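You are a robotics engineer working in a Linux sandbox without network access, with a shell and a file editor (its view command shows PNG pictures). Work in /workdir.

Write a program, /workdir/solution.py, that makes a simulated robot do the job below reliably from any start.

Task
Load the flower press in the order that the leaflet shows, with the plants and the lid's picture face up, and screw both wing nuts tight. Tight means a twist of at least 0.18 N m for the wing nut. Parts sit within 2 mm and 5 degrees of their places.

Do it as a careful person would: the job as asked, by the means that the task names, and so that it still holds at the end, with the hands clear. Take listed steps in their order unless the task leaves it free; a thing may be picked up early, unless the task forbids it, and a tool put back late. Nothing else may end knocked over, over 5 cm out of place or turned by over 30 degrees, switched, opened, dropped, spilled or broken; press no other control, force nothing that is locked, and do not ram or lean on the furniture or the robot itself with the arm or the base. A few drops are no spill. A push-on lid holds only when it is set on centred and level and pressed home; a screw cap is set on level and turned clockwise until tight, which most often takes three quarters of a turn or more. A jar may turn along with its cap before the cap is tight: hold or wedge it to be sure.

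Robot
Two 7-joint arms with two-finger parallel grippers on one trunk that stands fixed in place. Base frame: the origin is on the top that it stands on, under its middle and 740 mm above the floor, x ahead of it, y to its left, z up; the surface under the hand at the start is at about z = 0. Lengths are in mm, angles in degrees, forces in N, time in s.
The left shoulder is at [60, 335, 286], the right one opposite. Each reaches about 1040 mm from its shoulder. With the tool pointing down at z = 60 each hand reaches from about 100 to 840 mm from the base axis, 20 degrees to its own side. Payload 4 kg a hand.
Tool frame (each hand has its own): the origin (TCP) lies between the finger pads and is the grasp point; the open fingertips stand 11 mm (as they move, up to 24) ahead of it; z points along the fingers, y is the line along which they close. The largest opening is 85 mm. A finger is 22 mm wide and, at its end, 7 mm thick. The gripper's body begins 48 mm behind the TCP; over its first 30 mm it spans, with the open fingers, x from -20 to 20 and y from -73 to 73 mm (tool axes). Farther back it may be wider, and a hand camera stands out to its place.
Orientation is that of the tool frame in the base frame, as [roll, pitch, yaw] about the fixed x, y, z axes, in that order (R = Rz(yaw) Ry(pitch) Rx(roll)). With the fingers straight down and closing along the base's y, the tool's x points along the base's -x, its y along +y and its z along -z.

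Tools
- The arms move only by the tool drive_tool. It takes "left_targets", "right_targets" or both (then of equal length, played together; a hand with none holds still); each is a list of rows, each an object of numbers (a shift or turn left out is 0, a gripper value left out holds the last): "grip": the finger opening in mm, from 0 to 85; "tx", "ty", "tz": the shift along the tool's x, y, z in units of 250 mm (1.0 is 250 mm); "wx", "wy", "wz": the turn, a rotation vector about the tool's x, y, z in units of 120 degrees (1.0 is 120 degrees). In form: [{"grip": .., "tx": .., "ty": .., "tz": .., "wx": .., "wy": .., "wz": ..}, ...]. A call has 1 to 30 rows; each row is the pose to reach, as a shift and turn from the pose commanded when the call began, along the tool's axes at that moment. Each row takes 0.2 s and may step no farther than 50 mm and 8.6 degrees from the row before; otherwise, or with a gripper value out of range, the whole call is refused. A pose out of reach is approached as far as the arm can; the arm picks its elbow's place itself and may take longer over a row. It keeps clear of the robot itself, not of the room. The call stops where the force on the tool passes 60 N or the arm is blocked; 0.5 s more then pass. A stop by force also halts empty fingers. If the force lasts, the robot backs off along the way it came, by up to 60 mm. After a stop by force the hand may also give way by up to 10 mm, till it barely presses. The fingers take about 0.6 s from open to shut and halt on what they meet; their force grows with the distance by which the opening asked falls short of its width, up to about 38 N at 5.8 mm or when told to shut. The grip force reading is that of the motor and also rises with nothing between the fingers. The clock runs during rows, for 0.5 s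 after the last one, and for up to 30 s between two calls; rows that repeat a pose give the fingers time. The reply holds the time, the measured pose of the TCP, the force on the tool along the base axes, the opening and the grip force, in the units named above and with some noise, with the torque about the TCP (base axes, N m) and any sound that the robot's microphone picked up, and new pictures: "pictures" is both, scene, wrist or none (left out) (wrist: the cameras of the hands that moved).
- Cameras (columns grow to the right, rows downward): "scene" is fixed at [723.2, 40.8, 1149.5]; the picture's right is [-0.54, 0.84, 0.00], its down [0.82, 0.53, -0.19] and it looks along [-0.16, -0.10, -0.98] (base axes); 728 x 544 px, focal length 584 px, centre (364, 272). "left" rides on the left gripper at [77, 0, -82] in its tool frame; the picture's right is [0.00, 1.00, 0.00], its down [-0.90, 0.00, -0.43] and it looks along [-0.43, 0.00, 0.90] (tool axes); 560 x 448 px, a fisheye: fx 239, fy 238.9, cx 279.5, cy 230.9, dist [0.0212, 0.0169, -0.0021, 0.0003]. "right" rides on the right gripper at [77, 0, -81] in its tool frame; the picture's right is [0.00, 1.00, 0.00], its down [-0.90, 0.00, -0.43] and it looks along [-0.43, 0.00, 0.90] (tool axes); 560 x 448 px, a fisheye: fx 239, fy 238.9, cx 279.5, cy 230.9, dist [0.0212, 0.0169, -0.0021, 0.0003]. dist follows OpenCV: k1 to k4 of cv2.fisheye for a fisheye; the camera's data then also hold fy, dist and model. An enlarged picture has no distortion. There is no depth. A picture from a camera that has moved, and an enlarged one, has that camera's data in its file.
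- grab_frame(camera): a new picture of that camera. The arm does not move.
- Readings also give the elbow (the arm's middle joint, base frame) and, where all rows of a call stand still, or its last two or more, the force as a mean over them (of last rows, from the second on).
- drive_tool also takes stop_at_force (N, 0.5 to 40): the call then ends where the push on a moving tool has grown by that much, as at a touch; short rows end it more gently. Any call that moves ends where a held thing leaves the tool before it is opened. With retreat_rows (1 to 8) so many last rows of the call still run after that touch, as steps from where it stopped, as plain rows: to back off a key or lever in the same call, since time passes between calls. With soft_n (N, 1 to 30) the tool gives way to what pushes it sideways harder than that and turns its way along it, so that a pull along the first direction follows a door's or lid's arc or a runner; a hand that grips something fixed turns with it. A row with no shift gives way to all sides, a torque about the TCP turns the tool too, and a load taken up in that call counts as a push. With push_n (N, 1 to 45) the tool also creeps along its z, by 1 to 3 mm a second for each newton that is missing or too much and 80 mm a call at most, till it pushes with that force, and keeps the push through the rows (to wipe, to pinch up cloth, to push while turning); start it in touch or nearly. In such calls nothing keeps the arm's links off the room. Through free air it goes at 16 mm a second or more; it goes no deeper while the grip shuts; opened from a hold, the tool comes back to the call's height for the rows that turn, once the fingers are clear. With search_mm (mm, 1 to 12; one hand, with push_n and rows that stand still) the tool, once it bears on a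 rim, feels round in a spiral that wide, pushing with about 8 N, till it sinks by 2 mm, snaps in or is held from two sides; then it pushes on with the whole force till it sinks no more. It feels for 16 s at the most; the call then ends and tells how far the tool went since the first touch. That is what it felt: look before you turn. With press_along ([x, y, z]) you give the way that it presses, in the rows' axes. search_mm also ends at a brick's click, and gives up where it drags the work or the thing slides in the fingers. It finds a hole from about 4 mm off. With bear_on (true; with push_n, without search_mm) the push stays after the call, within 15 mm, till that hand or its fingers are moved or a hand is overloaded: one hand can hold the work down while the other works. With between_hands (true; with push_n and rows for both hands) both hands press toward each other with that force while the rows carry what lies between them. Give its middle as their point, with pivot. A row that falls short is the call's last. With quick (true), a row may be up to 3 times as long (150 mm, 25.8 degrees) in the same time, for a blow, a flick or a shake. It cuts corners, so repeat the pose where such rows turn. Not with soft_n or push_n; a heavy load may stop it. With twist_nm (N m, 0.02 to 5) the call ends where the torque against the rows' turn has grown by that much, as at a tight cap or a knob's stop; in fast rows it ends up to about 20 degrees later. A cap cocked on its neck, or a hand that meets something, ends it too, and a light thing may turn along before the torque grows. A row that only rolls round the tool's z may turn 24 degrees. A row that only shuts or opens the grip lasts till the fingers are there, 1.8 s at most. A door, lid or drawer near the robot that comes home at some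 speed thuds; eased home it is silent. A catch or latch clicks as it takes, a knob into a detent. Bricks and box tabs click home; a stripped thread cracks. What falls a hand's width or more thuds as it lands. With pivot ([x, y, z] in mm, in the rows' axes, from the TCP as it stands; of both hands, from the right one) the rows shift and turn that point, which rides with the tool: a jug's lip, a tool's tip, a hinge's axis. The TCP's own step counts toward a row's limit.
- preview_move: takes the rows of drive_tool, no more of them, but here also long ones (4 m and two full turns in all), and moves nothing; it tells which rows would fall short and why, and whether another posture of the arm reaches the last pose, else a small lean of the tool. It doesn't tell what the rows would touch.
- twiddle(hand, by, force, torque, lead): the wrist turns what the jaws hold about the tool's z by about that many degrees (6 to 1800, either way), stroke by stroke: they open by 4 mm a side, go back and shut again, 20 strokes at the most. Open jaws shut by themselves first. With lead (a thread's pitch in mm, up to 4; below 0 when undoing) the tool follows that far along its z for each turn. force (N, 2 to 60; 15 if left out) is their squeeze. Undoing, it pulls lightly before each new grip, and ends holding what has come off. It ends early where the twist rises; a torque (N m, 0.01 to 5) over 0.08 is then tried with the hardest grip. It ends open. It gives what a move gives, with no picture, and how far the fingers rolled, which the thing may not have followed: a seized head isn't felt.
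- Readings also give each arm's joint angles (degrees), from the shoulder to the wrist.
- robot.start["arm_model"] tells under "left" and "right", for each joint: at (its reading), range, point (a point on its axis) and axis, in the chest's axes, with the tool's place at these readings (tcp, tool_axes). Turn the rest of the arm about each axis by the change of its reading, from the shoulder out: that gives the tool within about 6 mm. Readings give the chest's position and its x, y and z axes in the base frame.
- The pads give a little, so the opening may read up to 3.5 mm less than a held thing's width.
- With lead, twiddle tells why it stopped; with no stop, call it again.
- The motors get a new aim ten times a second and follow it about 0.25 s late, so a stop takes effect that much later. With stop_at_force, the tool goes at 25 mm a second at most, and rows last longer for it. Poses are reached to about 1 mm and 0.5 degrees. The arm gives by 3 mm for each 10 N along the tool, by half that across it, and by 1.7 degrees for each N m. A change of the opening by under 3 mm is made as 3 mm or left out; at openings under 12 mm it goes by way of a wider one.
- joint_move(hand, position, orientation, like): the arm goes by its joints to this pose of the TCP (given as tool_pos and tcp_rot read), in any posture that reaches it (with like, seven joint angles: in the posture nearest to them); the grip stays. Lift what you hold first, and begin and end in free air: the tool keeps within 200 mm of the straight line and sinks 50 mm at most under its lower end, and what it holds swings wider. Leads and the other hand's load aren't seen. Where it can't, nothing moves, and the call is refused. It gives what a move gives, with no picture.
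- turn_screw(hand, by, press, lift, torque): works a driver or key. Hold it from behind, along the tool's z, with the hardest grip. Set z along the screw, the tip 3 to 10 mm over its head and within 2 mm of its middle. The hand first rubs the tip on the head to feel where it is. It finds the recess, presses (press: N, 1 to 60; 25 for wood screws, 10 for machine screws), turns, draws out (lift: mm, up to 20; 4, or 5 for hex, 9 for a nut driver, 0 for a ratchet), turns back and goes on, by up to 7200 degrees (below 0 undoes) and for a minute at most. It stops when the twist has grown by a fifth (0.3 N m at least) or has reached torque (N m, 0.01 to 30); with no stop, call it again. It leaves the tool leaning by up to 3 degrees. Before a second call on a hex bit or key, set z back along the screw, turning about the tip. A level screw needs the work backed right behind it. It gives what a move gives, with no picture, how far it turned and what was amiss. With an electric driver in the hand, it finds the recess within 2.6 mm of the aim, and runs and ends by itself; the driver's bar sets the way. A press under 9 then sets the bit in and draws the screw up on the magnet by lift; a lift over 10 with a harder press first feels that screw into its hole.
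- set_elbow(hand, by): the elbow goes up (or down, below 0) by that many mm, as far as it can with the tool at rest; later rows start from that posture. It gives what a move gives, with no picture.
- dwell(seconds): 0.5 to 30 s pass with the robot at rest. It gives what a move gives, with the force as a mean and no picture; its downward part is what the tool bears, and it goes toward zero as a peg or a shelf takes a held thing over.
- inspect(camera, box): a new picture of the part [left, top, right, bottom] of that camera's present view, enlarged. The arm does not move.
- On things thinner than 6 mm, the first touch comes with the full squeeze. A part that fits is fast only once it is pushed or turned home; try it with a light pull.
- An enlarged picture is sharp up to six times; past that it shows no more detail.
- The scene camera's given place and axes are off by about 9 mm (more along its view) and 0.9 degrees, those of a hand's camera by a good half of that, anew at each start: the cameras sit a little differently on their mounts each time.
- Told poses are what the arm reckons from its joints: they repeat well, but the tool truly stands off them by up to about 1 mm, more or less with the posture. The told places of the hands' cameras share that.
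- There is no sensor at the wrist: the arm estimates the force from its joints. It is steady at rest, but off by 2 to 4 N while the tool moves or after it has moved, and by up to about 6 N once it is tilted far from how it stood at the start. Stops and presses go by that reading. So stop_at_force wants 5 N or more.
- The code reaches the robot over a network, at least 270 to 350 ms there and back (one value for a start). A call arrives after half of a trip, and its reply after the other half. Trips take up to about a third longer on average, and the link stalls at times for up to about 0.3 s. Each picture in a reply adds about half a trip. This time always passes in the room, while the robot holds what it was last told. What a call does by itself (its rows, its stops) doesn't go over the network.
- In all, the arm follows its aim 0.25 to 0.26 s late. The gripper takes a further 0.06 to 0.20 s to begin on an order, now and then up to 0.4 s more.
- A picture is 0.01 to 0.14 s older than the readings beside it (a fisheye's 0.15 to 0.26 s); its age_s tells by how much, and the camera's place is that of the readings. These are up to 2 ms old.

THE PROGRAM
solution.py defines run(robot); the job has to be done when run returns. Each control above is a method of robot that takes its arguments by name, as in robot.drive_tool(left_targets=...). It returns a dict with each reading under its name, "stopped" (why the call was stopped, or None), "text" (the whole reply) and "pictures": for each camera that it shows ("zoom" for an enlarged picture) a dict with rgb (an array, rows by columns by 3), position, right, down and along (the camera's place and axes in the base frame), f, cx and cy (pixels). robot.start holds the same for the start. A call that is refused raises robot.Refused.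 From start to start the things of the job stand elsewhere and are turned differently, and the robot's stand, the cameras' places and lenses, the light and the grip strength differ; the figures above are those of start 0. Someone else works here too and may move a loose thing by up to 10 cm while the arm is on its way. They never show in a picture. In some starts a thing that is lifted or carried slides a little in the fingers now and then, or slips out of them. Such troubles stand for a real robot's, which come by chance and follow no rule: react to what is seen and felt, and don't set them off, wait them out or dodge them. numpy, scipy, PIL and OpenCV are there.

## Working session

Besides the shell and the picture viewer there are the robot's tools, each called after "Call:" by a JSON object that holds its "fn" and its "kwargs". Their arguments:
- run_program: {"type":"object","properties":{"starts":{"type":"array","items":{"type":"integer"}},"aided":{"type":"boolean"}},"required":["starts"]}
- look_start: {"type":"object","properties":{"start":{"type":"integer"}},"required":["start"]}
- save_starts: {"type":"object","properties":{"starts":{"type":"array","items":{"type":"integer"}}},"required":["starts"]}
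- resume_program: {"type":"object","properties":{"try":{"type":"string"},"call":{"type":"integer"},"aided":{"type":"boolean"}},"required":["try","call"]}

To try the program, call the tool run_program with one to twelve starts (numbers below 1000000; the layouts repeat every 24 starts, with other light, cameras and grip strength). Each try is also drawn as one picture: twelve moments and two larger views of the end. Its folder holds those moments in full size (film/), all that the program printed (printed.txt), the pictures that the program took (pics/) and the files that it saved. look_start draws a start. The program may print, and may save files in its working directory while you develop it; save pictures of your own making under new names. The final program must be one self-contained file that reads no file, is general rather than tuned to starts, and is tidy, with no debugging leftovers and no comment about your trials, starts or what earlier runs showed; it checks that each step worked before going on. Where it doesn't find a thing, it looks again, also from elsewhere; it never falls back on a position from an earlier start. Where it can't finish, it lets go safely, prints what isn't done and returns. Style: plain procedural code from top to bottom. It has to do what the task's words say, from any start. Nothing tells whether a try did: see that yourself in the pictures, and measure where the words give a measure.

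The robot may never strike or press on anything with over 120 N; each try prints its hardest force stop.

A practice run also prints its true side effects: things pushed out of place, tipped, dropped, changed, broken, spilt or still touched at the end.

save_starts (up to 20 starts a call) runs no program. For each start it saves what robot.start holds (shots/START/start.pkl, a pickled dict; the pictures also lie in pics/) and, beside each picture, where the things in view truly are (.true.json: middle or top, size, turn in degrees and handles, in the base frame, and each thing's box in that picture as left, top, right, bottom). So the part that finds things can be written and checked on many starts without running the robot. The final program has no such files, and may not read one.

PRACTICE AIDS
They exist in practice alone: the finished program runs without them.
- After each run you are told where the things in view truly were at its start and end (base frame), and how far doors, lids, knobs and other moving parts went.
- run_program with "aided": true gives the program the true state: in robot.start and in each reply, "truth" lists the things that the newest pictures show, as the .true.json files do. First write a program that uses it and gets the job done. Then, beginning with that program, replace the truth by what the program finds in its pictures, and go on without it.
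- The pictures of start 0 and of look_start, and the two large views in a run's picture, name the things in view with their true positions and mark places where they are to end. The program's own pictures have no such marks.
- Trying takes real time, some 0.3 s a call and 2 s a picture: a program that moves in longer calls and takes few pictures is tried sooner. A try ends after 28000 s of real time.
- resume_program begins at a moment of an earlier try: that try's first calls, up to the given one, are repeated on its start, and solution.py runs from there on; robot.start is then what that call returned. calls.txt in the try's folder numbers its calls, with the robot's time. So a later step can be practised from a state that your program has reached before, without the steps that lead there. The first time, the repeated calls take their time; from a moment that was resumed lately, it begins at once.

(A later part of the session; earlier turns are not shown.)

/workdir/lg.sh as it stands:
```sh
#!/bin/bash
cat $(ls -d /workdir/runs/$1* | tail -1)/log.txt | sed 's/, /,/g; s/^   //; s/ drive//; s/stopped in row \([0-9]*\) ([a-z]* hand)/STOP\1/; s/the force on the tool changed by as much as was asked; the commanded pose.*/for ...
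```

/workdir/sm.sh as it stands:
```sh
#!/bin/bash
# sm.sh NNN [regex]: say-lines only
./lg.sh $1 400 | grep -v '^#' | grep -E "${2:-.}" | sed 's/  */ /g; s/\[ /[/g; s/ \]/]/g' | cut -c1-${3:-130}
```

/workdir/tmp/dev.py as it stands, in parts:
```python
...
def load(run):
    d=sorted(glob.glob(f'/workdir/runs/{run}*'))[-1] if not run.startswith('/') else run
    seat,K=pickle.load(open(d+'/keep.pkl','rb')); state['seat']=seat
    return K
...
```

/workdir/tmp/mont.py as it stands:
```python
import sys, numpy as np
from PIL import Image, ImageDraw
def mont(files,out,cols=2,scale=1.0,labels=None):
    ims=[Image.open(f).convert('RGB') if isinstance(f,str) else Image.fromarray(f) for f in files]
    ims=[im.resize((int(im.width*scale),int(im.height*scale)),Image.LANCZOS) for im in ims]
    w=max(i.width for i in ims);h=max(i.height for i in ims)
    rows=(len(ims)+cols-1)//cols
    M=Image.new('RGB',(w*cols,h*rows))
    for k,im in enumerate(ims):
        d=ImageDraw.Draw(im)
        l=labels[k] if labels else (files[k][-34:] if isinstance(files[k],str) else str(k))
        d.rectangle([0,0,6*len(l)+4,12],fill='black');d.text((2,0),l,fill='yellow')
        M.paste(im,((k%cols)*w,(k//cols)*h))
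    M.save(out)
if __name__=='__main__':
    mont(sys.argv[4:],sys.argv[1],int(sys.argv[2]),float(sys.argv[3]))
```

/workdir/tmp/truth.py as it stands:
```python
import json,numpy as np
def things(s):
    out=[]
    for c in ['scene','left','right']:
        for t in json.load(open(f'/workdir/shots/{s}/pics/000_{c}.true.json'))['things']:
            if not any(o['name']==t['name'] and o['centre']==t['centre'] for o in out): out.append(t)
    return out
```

Call:
{"fn": "run_program", "kwargs": {"starts": [0,2,3,5,6,9,11,12,13,14,15,16]}}

```text
start 0: the program ran to its end; ended at 1225 s after 670 calls; force stops 0; side effects: none; picture: runs/023_start0/film.png
truly, at the start (base frame, mm): flower press base middle [468.0, -55.0, 30.0], turned 116.0 degrees; corrugated card middle [422.0, -333.0, 20.0], turned 97.0 degrees; daisy sheet middle [585.0, -314.0, 20.0], turned 97.0 degrees; blotter middle [340.0, -342.0, 20.0], turned 97.0 degrees; corrugated card middle [585.0, 234.0, 20.0], turned 86.0 degrees; fern sheet middle [421.0, 244.0, 20.0], turned 86.0 degrees; blotter middle [503.0, 239.0, 20.0], turned 86.0 degrees; corrugated card middle [503.0, -323.0, 20.0], turned 97.0 degrees; press lid middle [284.0, 298.0, 18.0], turned 139.0 degrees; brass washer middle [562.0, -450.0, 20.0], turned 97.0 degrees; brass washer middle [556.0, 369.0, 20.0], turned 86.0 degrees; wing nut middle [489.0, -480.0, 16.0], turned 7.0 degrees; wing nut middle [400.0, 372.0, 15.0], turned -31.0 degrees; daisy sheet board middle [465.0, -355.0, 11.0], turned 97.0 degrees; fern sheet board middle [464.0, 269.0, 11.0], turned 86.0 degrees; flower press leaflet middle [162.0, -49.0, 133.0], turned 91.0 degrees
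truly, at the end (base frame, mm): flower press base middle [471.0, -54.0, 30.0], turned 114.0 degrees; corrugated card middle [471.0, -54.0, 26.0], turned 114.0 degrees; daisy sheet middle [471.0, -54.0, 19.0], turned 114.0 degrees; blotter middle [471.0, -54.0, 22.0], turned 114.0 degrees; corrugated card middle [470.0, -53.0, 36.0], turned 114.0 degrees; fern sheet middle [470.0, -53.0, 29.0], turned 114.0 degrees; blotter middle [471.0, -54.0, 32.0], turned 114.0 degrees; corrugated card middle [472.0, -54.0, 16.0], turned 114.0 degrees; press lid middle [470.0, -55.0, 44.0], turned 114.0 degrees; brass washer middle [504.0, -129.0, 51.0], turned 98.0 degrees; brass washer middle [437.0, 21.0, 51.0], turned 84.0 degrees; wing nut middle [504.0, -129.0, 62.0], turned -135.0 degrees; wing nut middle [438.0, 21.0, 62.0], turned 80.0 degrees; daisy sheet board middle [466.0, -355.0, 11.0], turned 97.0 degrees; fern sheet board middle [464.0, 269.0, 11.0], turned 86.0 degrees
The press is loaded and both wing nuts are tight.

start 2: the program ran to its end; ended at 1402 s after 739 calls; force stops 0; side effects: none; picture: runs/023_start2/film.png
truly, at the start (base frame, mm): flower press base middle [494.0, 1.0, 30.0], turned 78.0 degrees; corrugated card middle [469.0, -275.0, 20.0], turned 90.0 degrees; daisy sheet middle [633.0, -275.0, 20.0], turned 90.0 degrees; blotter middle [387.0, -275.0, 20.0], turned 90.0 degrees; corrugated card middle [628.0, 263.0, 20.0], turned 90.0 degrees; fern sheet middle [464.0, 263.0, 20.0], turned 90.0 degrees; blotter middle [546.0, 263.0, 20.0], turned 90.0 degrees; corrugated card middle [551.0, -275.0, 20.0], turned 90.0 degrees; press lid middle [382.0, 263.0, 24.0], turned 90.0 degrees; brass washer middle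 [595.0, -408.0, 20.0], turned 90.0 degrees; brass washer middle [590.0, 396.0, 20.0], turned 90.0 degrees; wing nut middle [477.0, -417.0, 16.0], turned -62.0 degrees; wing nut middle [545.0, 392.0, 16.0], turned -146.0 degrees; fern sheet board middle [505.0, 290.0, 11.0], turned 90.0 degrees; daisy sheet board middle [510.0, -302.0, 11.0], turned 90.0 degrees; flower press leaflet middle [212.0, 9.0, 133.0], turned 90.0 degrees
truly, at the end (base frame, mm): flower press base middle [498.0, 0.0, 30.0], turned 76.0 degrees; corrugated card middle [498.0, 0.0, 16.0], turned 76.0 degrees; daisy sheet middle [498.0, 0.0, 19.0], turned 76.0 degrees; blotter middle [498.0, -1.0, 22.0], turned 76.0 degrees; corrugated card middle [498.0, -1.0, 36.0], turned 77.0 degrees; fern sheet middle [499.0, 0.0, 29.0], turned 76.0 degrees; blotter middle [499.0, 0.0, 32.0], turned 77.0 degrees; corrugated card middle [499.0, 0.0, 26.0], turned 76.0 degrees; press lid middle [498.0, -1.0, 44.0], turned 77.0 degrees; brass washer middle [479.0, -81.0, 51.0], turned 89.0 degrees; brass washer middle [517.0, 79.0, 51.0], turned 104.0 degrees; wing nut middle [478.0, -80.0, 62.0], turned -148.0 degrees; wing nut middle [517.0, 79.0, 62.0], turned 86.0 degrees; daisy sheet board middle [510.0, -302.0, 11.0], turned 90.0 degrees; fern sheet board middle [505.0, 290.0, 11.0], turned 90.0 degrees
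The press is loaded and both wing nuts are tight.

start 3: the program ran to its end; ended at 1180 s after 651 calls; force stops 0; side effects: none; picture: runs/023_start3/film.png
truly, at the start (base frame, mm): flower press base middle [471.0, 32.0, 30.0], turned 87.0 degrees; corrugated card middle [414.0, -226.0, 20.0], turned 94.0 degrees; daisy sheet middle [578.0, -216.0, 20.0], turned 94.0 degrees; blotter middle [333.0, -231.0, 20.0], turned 94.0 degrees; corrugated card middle [578.0, 313.0, 20.0], turned 90.0 degrees; fern sheet middle [414.0, 313.0, 20.0], turned 90.0 degrees; blotter middle [496.0, 313.0, 20.0], turned 90.0 degrees; corrugated card middle [496.0, -221.0, 20.0], turned 94.0 degrees; press lid middle [251.0, 351.0, 17.0], turned 21.0 degrees; brass washer middle [548.0, -351.0, 20.0], turned 94.0 degrees; brass washer middle [540.0, 446.0, 20.0], turned 90.0 degrees; wing nut middle [467.0, -369.0, 15.0], turned -80.0 degrees; wing nut middle [402.0, 457.0, 15.0], turned 139.0 degrees; daisy sheet board middle [457.0, -250.0, 11.0], turned 94.0 degrees; fern sheet board middle [455.0, 340.0, 11.0], turned 90.0 degrees; flower press leaflet middle [165.0, 14.0, 133.0], turned 91.0 degrees
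truly, at the end (base frame, mm): flower press base middle [477.0, 32.0, 30.0], turned 84.0 degrees; corrugated card middle [476.0, 31.0, 26.0], turned 84.0 degrees; daisy sheet middle [477.0, 31.0, 19.0], turned 84.0 degrees; blotter middle [477.0, 31.0, 22.0], turned 84.0 degrees; corrugated card middle [477.0, 32.0, 36.0], turned 85.0 degrees; fern sheet middle [477.0, 32.0, 29.0], turned 84.0 degrees; blotter middle [477.0, 31.0, 32.0], turned 83.0 degrees; corrugated card middle [477.0, 31.0, 16.0], turned 84.0 degrees; press lid middle [477.0, 32.0, 44.0], turned -95.0 degrees; brass washer middle [468.0, -50.0, 51.0], turned 93.0 degrees; brass washer middle [484.0, 113.0, 51.0], turned 87.0 degrees; wing nut middle [468.0, -50.0, 62.0], turned -136.0 degrees; wing nut middle [485.0, 113.0, 62.0], turned 75.0 degrees; fern sheet board middle [455.0, 340.0, 11.0], turned 90.0 degrees; daisy sheet board middle [457.0, -250.0, 11.0], turned 94.0 degrees
The press is loaded and both wing nuts are tight.

start 5: the program ran to its end; ended at 1402 s after 792 calls; force stops 0; side effects: none; picture: runs/023_start5/film.png
truly, at the start (base frame, mm): flower press base middle [460.0, -13.0, 30.0], turned 59.0 degrees; corrugated card middle [473.0, -270.0, 20.0], turned 94.0 degrees; daisy sheet middle [637.0, -260.0, 20.0], turned 94.0 degrees; blotter middle [391.0, -275.0, 20.0], turned 94.0 degrees; corrugated card middle [632.0, 272.0, 20.0], turned 91.0 degrees; fern sheet middle [468.0, 269.0, 20.0], turned 91.0 degrees; blotter middle [550.0, 270.0, 20.0], turned 91.0 degrees; corrugated card middle [555.0, -265.0, 20.0], turned 94.0 degrees; press lid middle [318.0, 299.0, 18.0], turned -13.0 degrees; brass washer middle [607.0, -395.0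, 20.0], turned 94.0 degrees; brass washer middle [591.0, 404.0, 20.0], turned 91.0 degrees; wing nut middle [569.0, -421.0, 16.0], turned 76.0 degrees; wing nut middle [497.0, 417.0, 15.0], turned 93.0 degrees; fern sheet board middle [508.0, 296.0, 11.0], turned 91.0 degrees; daisy sheet board middle [516.0, -295.0, 11.0], turned 94.0 degrees; flower press leaflet middle [212.0, 14.0, 133.0], turned 96.0 degrees
truly, at the end (base frame, mm): flower press base middle [458.0, -12.0, 30.0], turned 58.0 degrees; corrugated card middle [458.0, -12.0, 16.0], turned 58.0 degrees; daisy sheet middle [457.0, -13.0, 19.0], turned 58.0 degrees; blotter middle [458.0, -12.0, 22.0], turned 58.0 degrees; corrugated card middle [459.0, -12.0, 36.0], turned 58.0 degrees; fern sheet middle [458.0, -12.0, 29.0], turned 58.0 degrees; blotter middle [458.0, -13.0, 32.0], turned 57.0 degrees; corrugated card middle [457.0, -12.0, 26.0], turned 58.0 degrees; press lid middle [459.0, -13.0, 44.0], turned -122.0 degrees; brass washer middle [416.0, -82.0, 51.0], turned 96.0 degrees; brass washer middle [502.0, 57.0, 51.0], turned 91.0 degrees; wing nut middle [568.0, -425.0, 14.0], turned 73.0 degrees; wing nut middle [502.0, 57.0, 62.0], turned -163.0 degrees; fern sheet board middle [509.0, 297.0, 11.0], turned 91.0 degrees; daisy sheet board middle [516.0, -295.0, 11.0], turned 94.0 degrees
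Not done: the right nut and the steps after it.

start 6: the program ran to its end; ended at 503 s after 322 calls; force stops 0; side effects: none; picture: runs/023_start6/film.png
truly, at the start (base frame, mm): flower press base middle [445.0, -56.0, 30.0], turned 70.0 degrees; corrugated card middle [424.0, -328.0, 20.0], turned 96.0 degrees; daisy sheet middle [587.0, -310.0, 20.0], turned 96.0 degrees; blotter middle [342.0, -336.0, 20.0], turned 96.0 degrees; corrugated card middle [578.0, 213.0, 20.0], turned 90.0 degrees; fern sheet middle [414.0, 213.0, 20.0], turned 90.0 degrees; blotter middle [496.0, 213.0, 20.0], turned 90.0 degrees; corrugated card middle [505.0, -319.0, 20.0], turned 96.0 degrees; press lid middle [332.0, 213.0, 24.0], turned 90.0 degrees; brass washer middle [563.0, -446.0, 20.0], turned 96.0 degrees; brass washer middle [540.0, 346.0, 20.0], turned 90.0 degrees; wing nut middle [497.0, -473.0, 15.0], turned -76.0 degrees; wing nut middle [424.0, 359.0, 16.0], turned -97.0 degrees; daisy sheet board middle [467.0, -350.0, 11.0], turned 96.0 degrees; fern sheet board middle [455.0, 240.0, 11.0], turned 90.0 degrees; flower press leaflet middle [180.0, -32.0, 133.0], turned 89.0 degrees
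truly, at the end (base frame, mm): flower press base middle [446.0, -56.0, 30.0], turned 70.0 degrees; corrugated card middle [416.0, -329.0, 22.0], turned 97.0 degrees; daisy sheet middle [445.0, -57.0, 19.0], turned 70.0 degrees; blotter middle [391.0, -339.0, 18.0], turned 96.0 degrees; corrugated card middle [446.0, -56.0, 26.0], turned 70.0 degrees; fern sheet middle [446.0, -56.0, 29.0], turned 70.0 degrees; blotter middle [446.0, -57.0, 22.0], turned 70.0 degrees; corrugated card middle [446.0, -57.0, 16.0], turned 70.0 degrees; press lid middle [332.0, 213.0, 24.0], turned 90.0 degrees; brass washer middle [563.0, -446.0, 20.0], turned 96.0 degrees; brass washer middle [540.0, 346.0, 20.0], turned 90.0 degrees; wing nut middle [497.0, -473.0, 15.0], turned -76.0 degrees; wing nut middle [425.0, 361.0, 15.0], turned -97.0 degrees; daisy sheet board middle [467.0, -350.0, 11.0], turned 96.0 degrees; fern sheet board middle [455.0, 240.0, 11.0], turned 90.0 degrees
Not done: not loaded: blotter, card, lid, the washers and the nuts.

start 9: the program ran to its end; ended at 1468 s after 772 calls; force stops 0; side effects: none; picture: runs/023_start9/film.png
truly, at the start (base frame, mm): flower press base middle [480.0, -22.0, 30.0], turned 91.0 degrees; corrugated card middle [464.0, -263.0, 20.0], turned 90.0 degrees; daisy sheet middle [628.0, -263.0, 20.0], turned 90.0 degrees; blotter middle [382.0, -263.0, 20.0], turned 90.0 degrees; corrugated card middle [633.0, 265.0, 20.0], turned 93.0 degrees; fern sheet middle [469.0, 257.0, 20.0], turned 93.0 degrees; blotter middle [551.0, 261.0, 20.0], turned 93.0 degrees; corrugated card middle [546.0, -263.0, 20.0], turned 90.0 degrees; press lid middle [402.0, 205.0, 24.0], turned -97.0 degrees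; brass washer middle [590.0, -396.0, 20.0], turned 90.0 degrees; brass washer middle [589.0, 396.0, 20.0], turned 93.0 degrees; wing nut middle [481.0, -398.0, 16.0], turned 33.0 degrees; wing nut middle [492.0, 407.0, 16.0], turned 101.0 degrees; daisy sheet board middle [505.0, -290.0, 11.0], turned 90.0 degrees; fern sheet board middle [509.0, 286.0, 11.0], turned 93.0 degrees; flower press leaflet middle [211.0, 39.0, 133.0], turned 85.0 degrees
truly, at the end (base frame, mm): flower press base middle [480.0, -22.0, 30.0], turned 90.0 degrees; corrugated card middle [480.0, -24.0, 16.0], turned 90.0 degrees; daisy sheet middle [480.0, -22.0, 19.0], turned 90.0 degrees; blotter middle [480.0, -23.0, 22.0], turned 90.0 degrees; corrugated card middle [480.0, -22.0, 35.0], turned 90.0 degrees; fern sheet middle [480.0, -23.0, 29.0], turned -90.0 degrees; blotter middle [480.0, -22.0, 32.0], turned 90.0 degrees; corrugated card middle [480.0, -23.0, 26.0], turned 90.0 degrees; press lid middle [479.0, -22.0, 43.0], turned -90.0 degrees; brass washer middle [480.0, -104.0, 51.0], turned 89.0 degrees; brass washer middle [481.0, 59.0, 51.0], turned 91.0 degrees; wing nut middle [480.0, -104.0, 62.0], turned -166.0 degrees; wing nut middle [480.0, 60.0, 62.0], turned -153.0 degrees; daisy sheet board middle [505.0, -290.0, 11.0], turned 90.0 degrees; fern sheet board middle [509.0, 289.0, 11.0], turned 93.0 degrees
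The press is loaded and both wing nuts are tight.

start 11: the program ran to its end; ended at 1201 s after 666 calls; force stops 0; side effects: none; picture: runs/023_start11/film.png
truly, at the start (base frame, mm): flower press base middle [468.0, 36.0, 30.0], turned 68.0 degrees; corrugated card middle [426.0, -227.0, 20.0], turned 92.0 degrees; daisy sheet middle [589.0, -222.0, 20.0], turned 92.0 degrees; blotter middle [344.0, -230.0, 20.0], turned 92.0 degrees; corrugated card middle [576.0, 311.0, 20.0], turned 89.0 degrees; fern sheet middle [412.0, 314.0, 20.0], turned 89.0 degrees; blotter middle [494.0, 313.0, 20.0], turned 89.0 degrees; corrugated card middle [508.0, -224.0, 20.0], turned 92.0 degrees; press lid middle [254.0, 354.0, 17.0], turned 27.0 degrees; brass washer middle [556.0, -356.0, 20.0], turned 92.0 degrees; brass washer middle [540.0, 445.0, 20.0], turned 89.0 degrees; wing nut middle [509.0, -355.0, 16.0], turned 96.0 degrees; wing nut middle [479.0, 445.0, 15.0], turned 29.0 degrees; daisy sheet board middle [467.0, -253.0, 11.0], turned 92.0 degrees; fern sheet board middle [453.0, 340.0, 11.0], turned 89.0 degrees; flower press leaflet middle [163.0, 30.0, 133.0], turned 88.0 degrees
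truly, at the end (base frame, mm): flower press base middle [469.0, 34.0, 30.0], turned 66.0 degrees; corrugated card middle [469.0, 33.0, 26.0], turned 66.0 degrees; daisy sheet middle [469.0, 33.0, 19.0], turned 66.0 degrees; blotter middle [469.0, 33.0, 22.0], turned 66.0 degrees; corrugated card middle [469.0, 34.0, 36.0], turned 67.0 degrees; fern sheet middle [469.0, 34.0, 29.0], turned 66.0 degrees; blotter middle [469.0, 33.0, 32.0], turned 65.0 degrees; corrugated card middle [468.0, 34.0, 16.0], turned 66.0 degrees; press lid middle [469.0, 34.0, 44.0], turned -113.0 degrees; brass washer middle [436.0, -41.0, 51.0], turned 91.0 degrees; brass washer middle [502.0, 109.0, 51.0], turned 88.0 degrees; wing nut middle [436.0, -41.0, 62.0], turned -147.0 degrees; wing nut middle [503.0, 108.0, 62.0], turned 154.0 degrees; fern sheet board middle [453.0, 340.0, 11.0], turned 89.0 degrees; daisy sheet board middle [467.0, -250.0, 11.0], turned 92.0 degrees
The press is loaded and both wing nuts are tight.

start 12: the program ran to its end; ended at 2881 s after 1629 calls; force stops 0; side effects: none; picture: runs/023_start12/film.png
truly, at the start (base frame, mm): flower press base middle [480.0, -43.0, 30.0], turned 84.0 degrees; corrugated card middle [424.0, -319.0, 20.0], turned 91.0 degrees; daisy sheet middle [588.0, -314.0, 20.0], turned 91.0 degrees; blotter middle [342.0, -321.0, 20.0], turned 91.0 degrees; corrugated card middle [581.0, 214.0, 20.0], turned 90.0 degrees; fern sheet middle [417.0, 216.0, 20.0], turned 90.0 degrees; blotter middle [499.0, 215.0, 20.0], turned 90.0 degrees; corrugated card middle [506.0, -316.0, 20.0], turned 91.0 degrees; press lid middle [261.0, 247.0, 17.0], turned 22.0 degrees; brass washer middle [553.0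, -448.0, 20.0], turned 91.0 degrees; brass washer middle [544.0, 348.0, 20.0], turned 90.0 degrees; wing nut middle [425.0, -497.0, 6.0], turned -11.0 degrees; wing nut middle [416.0, 356.0, 15.0], turned -92.0 degrees; fern sheet board middle [458.0, 242.0, 11.0], turned 90.0 degrees; daisy sheet board middle [466.0, -344.0, 11.0], turned 91.0 degrees; flower press leaflet middle [171.0, -49.0, 133.0], turned 94.0 degrees
truly, at the end (base frame, mm): flower press base middle [432.0, -310.0, 35.0], turned 109.0 degrees; corrugated card middle [432.0, -310.0, 30.0], turned 109.0 degrees; daisy sheet middle [432.0, -311.0, 24.0], turned 109.0 degrees; blotter middle [432.0, -311.0, 27.0], turned 109.0 degrees; corrugated card middle [431.0, -310.0, 40.0], turned 109.0 degrees; blotter middle [433.0, -310.0, 37.0], turned 109.0 degrees; corrugated card middle [432.0, -311.0, 21.0], turned 109.0 degrees; press lid middle [432.0, -310.0, 48.0], turned -71.0 degrees; brass washer middle [459.0, -386.0, 60.0], turned 109.0 degrees; brass washer middle [405.0, -232.0, 51.0], turned 114.0 degrees; wing nut middle [483.0, -434.0, 15.0], turned 68.0 degrees; wing nut middle [405.0, -231.0, 62.0], turned 100.0 degrees; daisy sheet board middle [482.0, -525.0, 11.0], turned 92.0 degrees; fern sheet board middle [458.0, 243.0, 11.0], turned 90.0 degrees
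Not done: the right nut and the steps after it.

start 13: the program ran to its end; ended at 1363 s after 734 calls; force stops 0; side effects: none; picture: runs/023_start13/film.png
truly, at the start (base frame, mm): flower press base middle [498.0, 7.0, 30.0], turned 114.0 degrees; corrugated card middle [476.0, -254.0, 20.0], turned 85.0 degrees; daisy sheet middle [639.0, -270.0, 20.0], turned 85.0 degrees; blotter middle [394.0, -247.0, 20.0], turned 85.0 degrees; corrugated card middle [624.0, 294.0, 20.0], turned 90.0 degrees; fern sheet middle [460.0, 293.0, 20.0], turned 90.0 degrees; blotter middle [542.0, 294.0, 20.0], turned 90.0 degrees; corrugated card middle [557.0, -262.0, 20.0], turned 85.0 degrees; press lid middle [327.0, 323.0, 19.0], turned 167.0 degrees; brass washer middle [589.0, -399.0, 20.0], turned 85.0 degrees; brass washer middle [585.0, 427.0, 20.0], turned 90.0 degrees; wing nut middle [536.0, -401.0, 16.0], turned 56.0 degrees; wing nut middle [553.0, 422.0, 15.0], turned -56.0 degrees; fern sheet board middle [501.0, 320.0, 11.0], turned 90.0 degrees; flower press leaflet middle [220.0, -40.0, 133.0], turned 89.0 degrees; daisy sheet board middle [514.0, -285.0, 11.0], turned 85.0 degrees
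truly, at the end (base frame, mm): flower press base middle [498.0, 8.0, 30.0], turned 111.0 degrees; corrugated card middle [498.0, 7.0, 16.0], turned 111.0 degrees; daisy sheet middle [498.0, 7.0, 19.0], turned 111.0 degrees; blotter middle [497.0, 8.0, 22.0], turned 111.0 degrees; corrugated card middle [498.0, 8.0, 35.0], turned 112.0 degrees; fern sheet middle [498.0, 7.0, 29.0], turned 111.0 degrees; blotter middle [497.0, 7.0, 32.0], turned 111.0 degrees; corrugated card middle [498.0, 7.0, 26.0], turned 111.0 degrees; press lid middle [498.0, 7.0, 43.0], turned 111.0 degrees; brass washer middle [528.0, -69.0, 51.0], turned 80.0 degrees; brass washer middle [468.0, 84.0, 51.0], turned 88.0 degrees; wing nut middle [527.0, -69.0, 62.0], turned 173.0 degrees; wing nut middle [468.0, 84.0, 62.0], turned 30.0 degrees; fern sheet board middle [501.0, 320.0, 11.0], turned 90.0 degrees; daisy sheet board middle [514.0, -285.0, 11.0], turned 85.0 degrees
The press is loaded and both wing nuts are tight.

start 14: the program ran to its end; ended at 1391 s after 771 calls; force stops 0; side effects: none; picture: runs/023_start14/film.png
truly, at the start (base frame, mm): flower press base middle [453.0, 89.0, 30.0], turned 121.0 degrees; corrugated card middle [414.0, -220.0, 20.0], turned 91.0 degrees; daisy sheet middle [578.0, -217.0, 20.0], turned 91.0 degrees; blotter middle [332.0, -221.0, 20.0], turned 91.0 degrees; corrugated card middle [584.0, 325.0, 20.0], turned 91.0 degrees; fern sheet middle [420.0, 321.0, 20.0], turned 91.0 degrees; blotter middle [502.0, 323.0, 20.0], turned 91.0 degrees; corrugated card middle [496.0, -218.0, 20.0], turned 91.0 degrees; press lid middle [255.0, 333.0, 17.0], turned -15.0 degrees; brass washer middle [542.0, -351.0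, 20.0], turned 91.0 degrees; brass washer middle [543.0, 457.0, 20.0], turned 91.0 degrees; wing nut middle [606.0, -385.0, 6.0], turned -32.0 degrees; wing nut middle [500.0, 449.0, 15.0], turned 13.0 degrees; fern sheet board middle [460.0, 349.0, 11.0], turned 91.0 degrees; daisy sheet board middle [455.0, -246.0, 11.0], turned 91.0 degrees; flower press leaflet middle [168.0, 45.0, 133.0], turned 90.0 degrees
truly, at the end (base frame, mm): flower press base middle [455.0, 91.0, 30.0], turned 120.0 degrees; corrugated card middle [456.0, 91.0, 26.0], turned 120.0 degrees; daisy sheet middle [456.0, 91.0, 19.0], turned 120.0 degrees; blotter middle [455.0, 91.0, 22.0], turned 120.0 degrees; corrugated card middle [455.0, 90.0, 36.0], turned 120.0 degrees; fern sheet middle [454.0, 91.0, 29.0], turned 120.0 degrees; blotter middle [455.0, 90.0, 32.0], turned 120.0 degrees; corrugated card middle [455.0, 91.0, 16.0], turned 120.0 degrees; press lid middle [455.0, 90.0, 44.0], turned -60.0 degrees; brass washer middle [496.0, 19.0, 51.0], turned 89.0 degrees; brass washer middle [414.0, 162.0, 51.0], turned 89.0 degrees; wing nut middle [496.0, 20.0, 62.0], turned -150.0 degrees; wing nut middle [414.0, 162.0, 62.0], turned -105.0 degrees; fern sheet board middle [460.0, 349.0, 11.0], turned 91.0 degrees; daisy sheet board middle [455.0, -246.0, 11.0], turned 91.0 degrees
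The press is loaded and both wing nuts are tight.

start 15: the program ran to its end; ended at 1102 s after 609 calls; force stops 0; side effects: none; picture: runs/023_start15/film.png
truly, at the start (base frame, mm): flower press base middle [488.0, 2.0, 30.0], turned 100.0 degrees; corrugated card middle [467.0, -249.0, 20.0], turned 87.0 degrees; daisy sheet middle [631.0, -257.0, 20.0], turned 87.0 degrees; blotter middle [385.0, -245.0, 20.0], turned 87.0 degrees; corrugated card middle [638.0, 276.0, 20.0], turned 86.0 degrees; fern sheet middle [474.0, 286.0, 20.0], turned 86.0 degrees; blotter middle [556.0, 281.0, 20.0], turned 86.0 degrees; corrugated card middle [549.0, -253.0, 20.0], turned 87.0 degrees; press lid middle [401.0, 252.0, 24.0], turned 99.0 degrees; brass washer middle [587.0, -388.0, 20.0], turned 87.0 degrees; brass washer middle [609.0, 411.0, 20.0], turned 86.0 degrees; wing nut middle [479.0, -385.0, 16.0], turned -5.0 degrees; wing nut middle [534.0, 416.0, 19.0], turned 176.0 degrees; daisy sheet board middle [507.0, -278.0, 11.0], turned 87.0 degrees; flower press leaflet middle [210.0, -32.0, 133.0], turned 93.0 degrees; fern sheet board middle [517.0, 311.0, 11.0], turned 86.0 degrees
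truly, at the end (base frame, mm): flower press base middle [491.0, 3.0, 30.0], turned 98.0 degrees; corrugated card middle [491.0, 3.0, 16.0], turned 98.0 degrees; daisy sheet middle [491.0, 3.0, 19.0], turned 98.0 degrees; blotter middle [491.0, 2.0, 22.0], turned 99.0 degrees; corrugated card middle [490.0, 3.0, 36.0], turned 99.0 degrees; fern sheet middle [490.0, 3.0, 29.0], turned 98.0 degrees; blotter middle [491.0, 3.0, 32.0], turned 98.0 degrees; corrugated card middle [491.0, 3.0, 26.0], turned 98.0 degrees; press lid middle [490.0, 3.0, 44.0], turned 99.0 degrees; brass washer middle [503.0, -78.0, 51.0], turned 82.0 degrees; brass washer middle [478.0, 83.0, 51.0], turned 83.0 degrees; wing nut middle [503.0, -78.0, 62.0], turned -144.0 degrees; wing nut middle [479.0, 84.0, 62.0], turned -108.0 degrees; fern sheet board middle [519.0, 312.0, 11.0], turned 86.0 degrees; daisy sheet board middle [507.0, -278.0, 11.0], turned 87.0 degrees
The press is loaded and both wing nuts are tight.

start 16: the program ran to its end; ended at 919 s after 582 calls; force stops 0; side effects: none; picture: runs/023_start16/film.png
truly, at the start (base frame, mm): flower press base middle [454.0, -12.0, 30.0], turned 104.0 degrees; corrugated card middle [472.0, -262.0, 20.0], turned 88.0 degrees; daisy sheet middle [636.0, -269.0, 20.0], turned 88.0 degrees; blotter middle [390.0, -259.0, 20.0], turned 88.0 degrees; corrugated card middle [631.0, 280.0, 20.0], turned 92.0 degrees; fern sheet middle [467.0, 273.0, 20.0], turned 92.0 degrees; blotter middle [549.0, 276.0, 20.0], turned 92.0 degrees; corrugated card middle [554.0, -266.0, 20.0], turned 88.0 degrees; press lid middle [385.0, 269.0, 24.0], turned 92.0 degrees; brass washer middle [593.0, -400.0, 20.0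], turned 88.0 degrees; brass washer middle [587.0, 411.0, 20.0], turned 92.0 degrees; wing nut middle [480.0, -413.0, 16.0], turned 33.0 degrees; wing nut middle [482.0, 423.0, 15.0], turned 26.0 degrees; daisy sheet board middle [512.0, -291.0, 11.0], turned 88.0 degrees; flower press leaflet middle [227.0, 15.0, 133.0], turned 89.0 degrees; fern sheet board middle [507.0, 302.0, 11.0], turned 92.0 degrees
truly, at the end (base frame, mm): flower press base middle [455.0, -11.0, 30.0], turned 104.0 degrees; corrugated card middle [455.0, -11.0, 16.0], turned 104.0 degrees; daisy sheet middle [455.0, -11.0, 19.0], turned 104.0 degrees; blotter middle [455.0, -11.0, 22.0], turned 104.0 degrees; corrugated card middle [454.0, -11.0, 35.0], turned 104.0 degrees; fern sheet middle [455.0, -11.0, 29.0], turned 104.0 degrees; blotter middle [454.0, -11.0, 32.0], turned 104.0 degrees; corrugated card middle [455.0, -11.0, 26.0], turned 104.0 degrees; press lid middle [454.0, -12.0, 43.0], turned 104.0 degrees; brass washer middle [474.0, -91.0, 51.0], turned 92.0 degrees; brass washer middle [434.0, 68.0, 51.0], turned 95.0 degrees; wing nut middle [478.0, -414.0, 15.0], turned 33.0 degrees; wing nut middle [428.0, 102.0, 6.0], turned 29.0 degrees; fern sheet board middle [507.0, 302.0, 11.0], turned 92.0 degrees; daisy sheet board middle [512.0, -291.0, 11.0], turned 88.0 degrees
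Not done: the left nut and the steps after it.
```

```bash
cd /workdir
cp solution.py tmp/sol_023.py; ls -l --time-style=full-iso runs/023*/log.txt | awk '{print substr($7,1,5),$9}' | sed 's/runs.023_//; s/.log.txt//' | tr '\n' ' '; echo; for s in 0 2 3 5 9 11 12 13 14 15; do echo -n "$s: "; ./sm.sh 023_start$s/ 'stopped|on bolt' 200 2>/dev/null | awk '/stopped/{printf "T%s@%s ",$5,$4} /on bolt/{gsub(/\]/,"");printf "z%s(%s) ",$7,$10}'; echo; done
```

```text
09:01 start0 09:00 start11 09:16 start12 08:53 start13 09:03 start14 08:58 start15 08:02 start16 09:06 start2 08:58 start3 08:37 start5 07:51 start6 08:56 start9 
0: 
2: 
3: 
5: 
9: 
11: 
12: 
13: 
14: 
15: 
```

```bash
cd /workdir && ./sm.sh 023_start5/ . 120 | awk '/DONE nut left/,0' | grep -v firm | head -50
```

```text
cat: /workdir/runs/023_start5/solution.py/log.txt: Not a directory
```

```bash
cd /workdir && sed -i 's#$(ls -d /workdir/runs/$1\* | tail -1)#/workdir/runs/$1#' lg.sh; sed -i "s#d=sorted(glob.glob(f'/workdir/runs/{run}\*'))\[-1\] if not run.startswith('/') else run#d='/workdir/runs/'+run#" tmp/dev.py; cat > tmp/nuts.sh <<'E'
for d in runs/$1_start*; do r=$(basename $d); echo -n "${r#*start}: "; ./sm.sh $r 'stopped|on bolt' 200 2>/dev/null | awk '/stopped/{printf "T%s@%.0f ",$5,$4} /on bolt/{gsub(/\]/,"");printf "z%.1f ",$7}'; echo; done
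E
bash tmp/nuts.sh 023;  ./sm.sh 023_start5 . 120 | awk '/DONE nut left/,0' | grep -v firm | head -50
```

```text
0: z-1.8 T0.3@53 T0.21@53 T0.72@53 z-6.7 z-2.5 T0.33@52 z-7.9 z-6.6 T0.16@53 T0.69@53 z-7.0 
11: z-0.5 T0.22@54 T0.4@54 z-6.4 z-1.9 T0.21@53 T0.73@53 z-7.2 z-4.3 T0.6@56 z-6.6 
12: z-1.6 T0.56@52 z-7.7 z-7.1 z-9.4 
13: z-1.4 T0.87@52 z-8.0 z-7.1 z-2.5 T0.79@52 z-7.7 z-8.2 T0.88@52 z-7.5 
14: z-2.0 T0.5@53 z-6.7 z-1.9 T0.91@53 z-7.5 z-7.2 T0.83@53 z-7.4 
15: z-1.7 T0.45@53 z-6.4 z-3.2 T0.77@52 z-7.9 z-6.5 T0.73@53 z-7.2 
16: 
2: z-2.2 T0.22@53 T0.66@53 z-6.7 z-1.5 T0.29@53 T1.07@53 z-6.9 z-6.6 T0.68@53 z-6.9 
3: z-2.7 T0.02@53 T0.85@52 z-7.7 z-1.7 T0.14@53 T0.88@53 z-7.6 z-7.9 T0.48@52 z-8.6 
5: z-1.7 T0.41@53 z-7.4 
6: 
9: z-1.9 T0.57@52 z-8.6 z-6.9 z-1.2 T0.47@54 z-7.2 z-7.9 T0.57@52 z-7.9 
[487 784s] DONE nut left
[493 795s] try nut [562. -426. 12.] 0.33
[494 795s] try nut [461. -555. 12.] 0.25
[495 795s] try nut [657. -442. 12.] 0.27
[496 795s] try nut [554. -555. 12.] 0.26
[497 795s] try nut [604. -392. 12.] 0.21
[498 795s] try nut [630. -317. 12.] 0.27
[499 795s] try nut [545. -322. 12.] 0.31
[500 795s] try nut [461. -329. 12.] 0.31
[503 811s] try nut [265. -558. 12.] 0.23
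[504 811s] try nut [453. -555. 12.] 0.23
[505 811s] try nut [359. -556. 12.] 0.25
[506 811s] try nut [461. -327. 12.] 0.27
[507 811s] try nut [382. -335. 12.] 0.28
[508 811s] try nut [369. -431. 12.] 0.38
[509 811s] try nut [348. -350. 12.] 0.45
[510 811s] try nut [453. -446. 12.] 0.24
[518 835s] part nut [360.36 -353.8 6.32] 0.3 -0.25 0.25
[526 851s] part nut [361.93 -377.82 6.4] 1.66 -0.99 0.28
[534 868s] part nut [363.95 -408.63 -0.7] 0.65 0.19 0.24
[537 881s] try nut [566. -426. 12.] 0.39
[538 881s] try nut [665. -444. 12.] 0.38
[539 881s] try nut [560. -558. 12.] 0.23
[540 881s] try nut [628. -317. 12.] 0.3
[541 881s] try nut [544. -324. 12.] 0.26
[542 881s] try nut [605. -394. 12.] 0.21
[543 881s] try nut [666. -538. 12.] 0.32
[544 881s] try nut [654. -555. 12.] 0.26
[552 905s] part nut [568.04 -427.16 15.42] 88.81 20.66 0.3
[560 921s] part nut [568.42 -427.25 14.71] 87.42 22.9 0.29
[568 937s] part nut [666.08 -457.17 3.56] 91.71 -14.51 0.25
[576 954s] part nut [665.53 -455.68 -4.92] 93.3 17.8 0.26
[579 966s] try nut [423. -104. 12.] 0.37
[580 966s] try nut [659. -150. 12.] 0.26
[581 966s] try nut [659. -56. 12.] 0.29
[582 966s] try nut [618. -202. 12.] 0.28
[583 966s] try nut [627. -319. 12.] 0.27
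[584 966s] try nut [442.06 -43.81 55.] 0.31
[585 966s] try nut [401. -218. 12.] 0.26
[586 966s] try nut [546. -326. 12.] 0.3
[587 966s] try nut [411. -336. 12.] 0.26
[595 995s] part nut [407.4 -100.07 20.34] 2.02 -1.21 0.25
[603 1010s] part nut [403.94 -86.84 43.11] 109.73 -6.49 0.25
[606 1021s] try nut [386. -77. 12.] 0.43
[607 1021s] try nut [429. -105. 12.] 0.46
[608 1021s] try nut [550. -146. 12.] 0.31
[609 1021s] try nut [536. -206. 12.] 0.29
[610 1021s] try nut [466. -332. 12.] 0.29
[611 1021s] try nut [411.12 -84.63 55.] 0.42
[612 1021s] try nut [445.87 -23.21 55.] 0.35
```

```bash
cd /workdir && ls && wc -l parts/*
```

```text
lg.sh
mk.sh
parts
pics
runs
shots
sm.sh
solution.py
start0
tmp
   42 parts/10_head.py
   61 parts/20_geom.py
  122 parts/30_motion.py
   56 parts/40_cam.py
  162 parts/45_look.py
  126 parts/50_plates.py
   89 parts/60_calib.py
   89 parts/65_press.py
  271 parts/70_stack.py
  217 parts/72_small.py
  150 parts/76_washer.py
  137 parts/78_nut.py
  164 parts/80_screw.py
   50 parts/90_run.py
 1736 total
```

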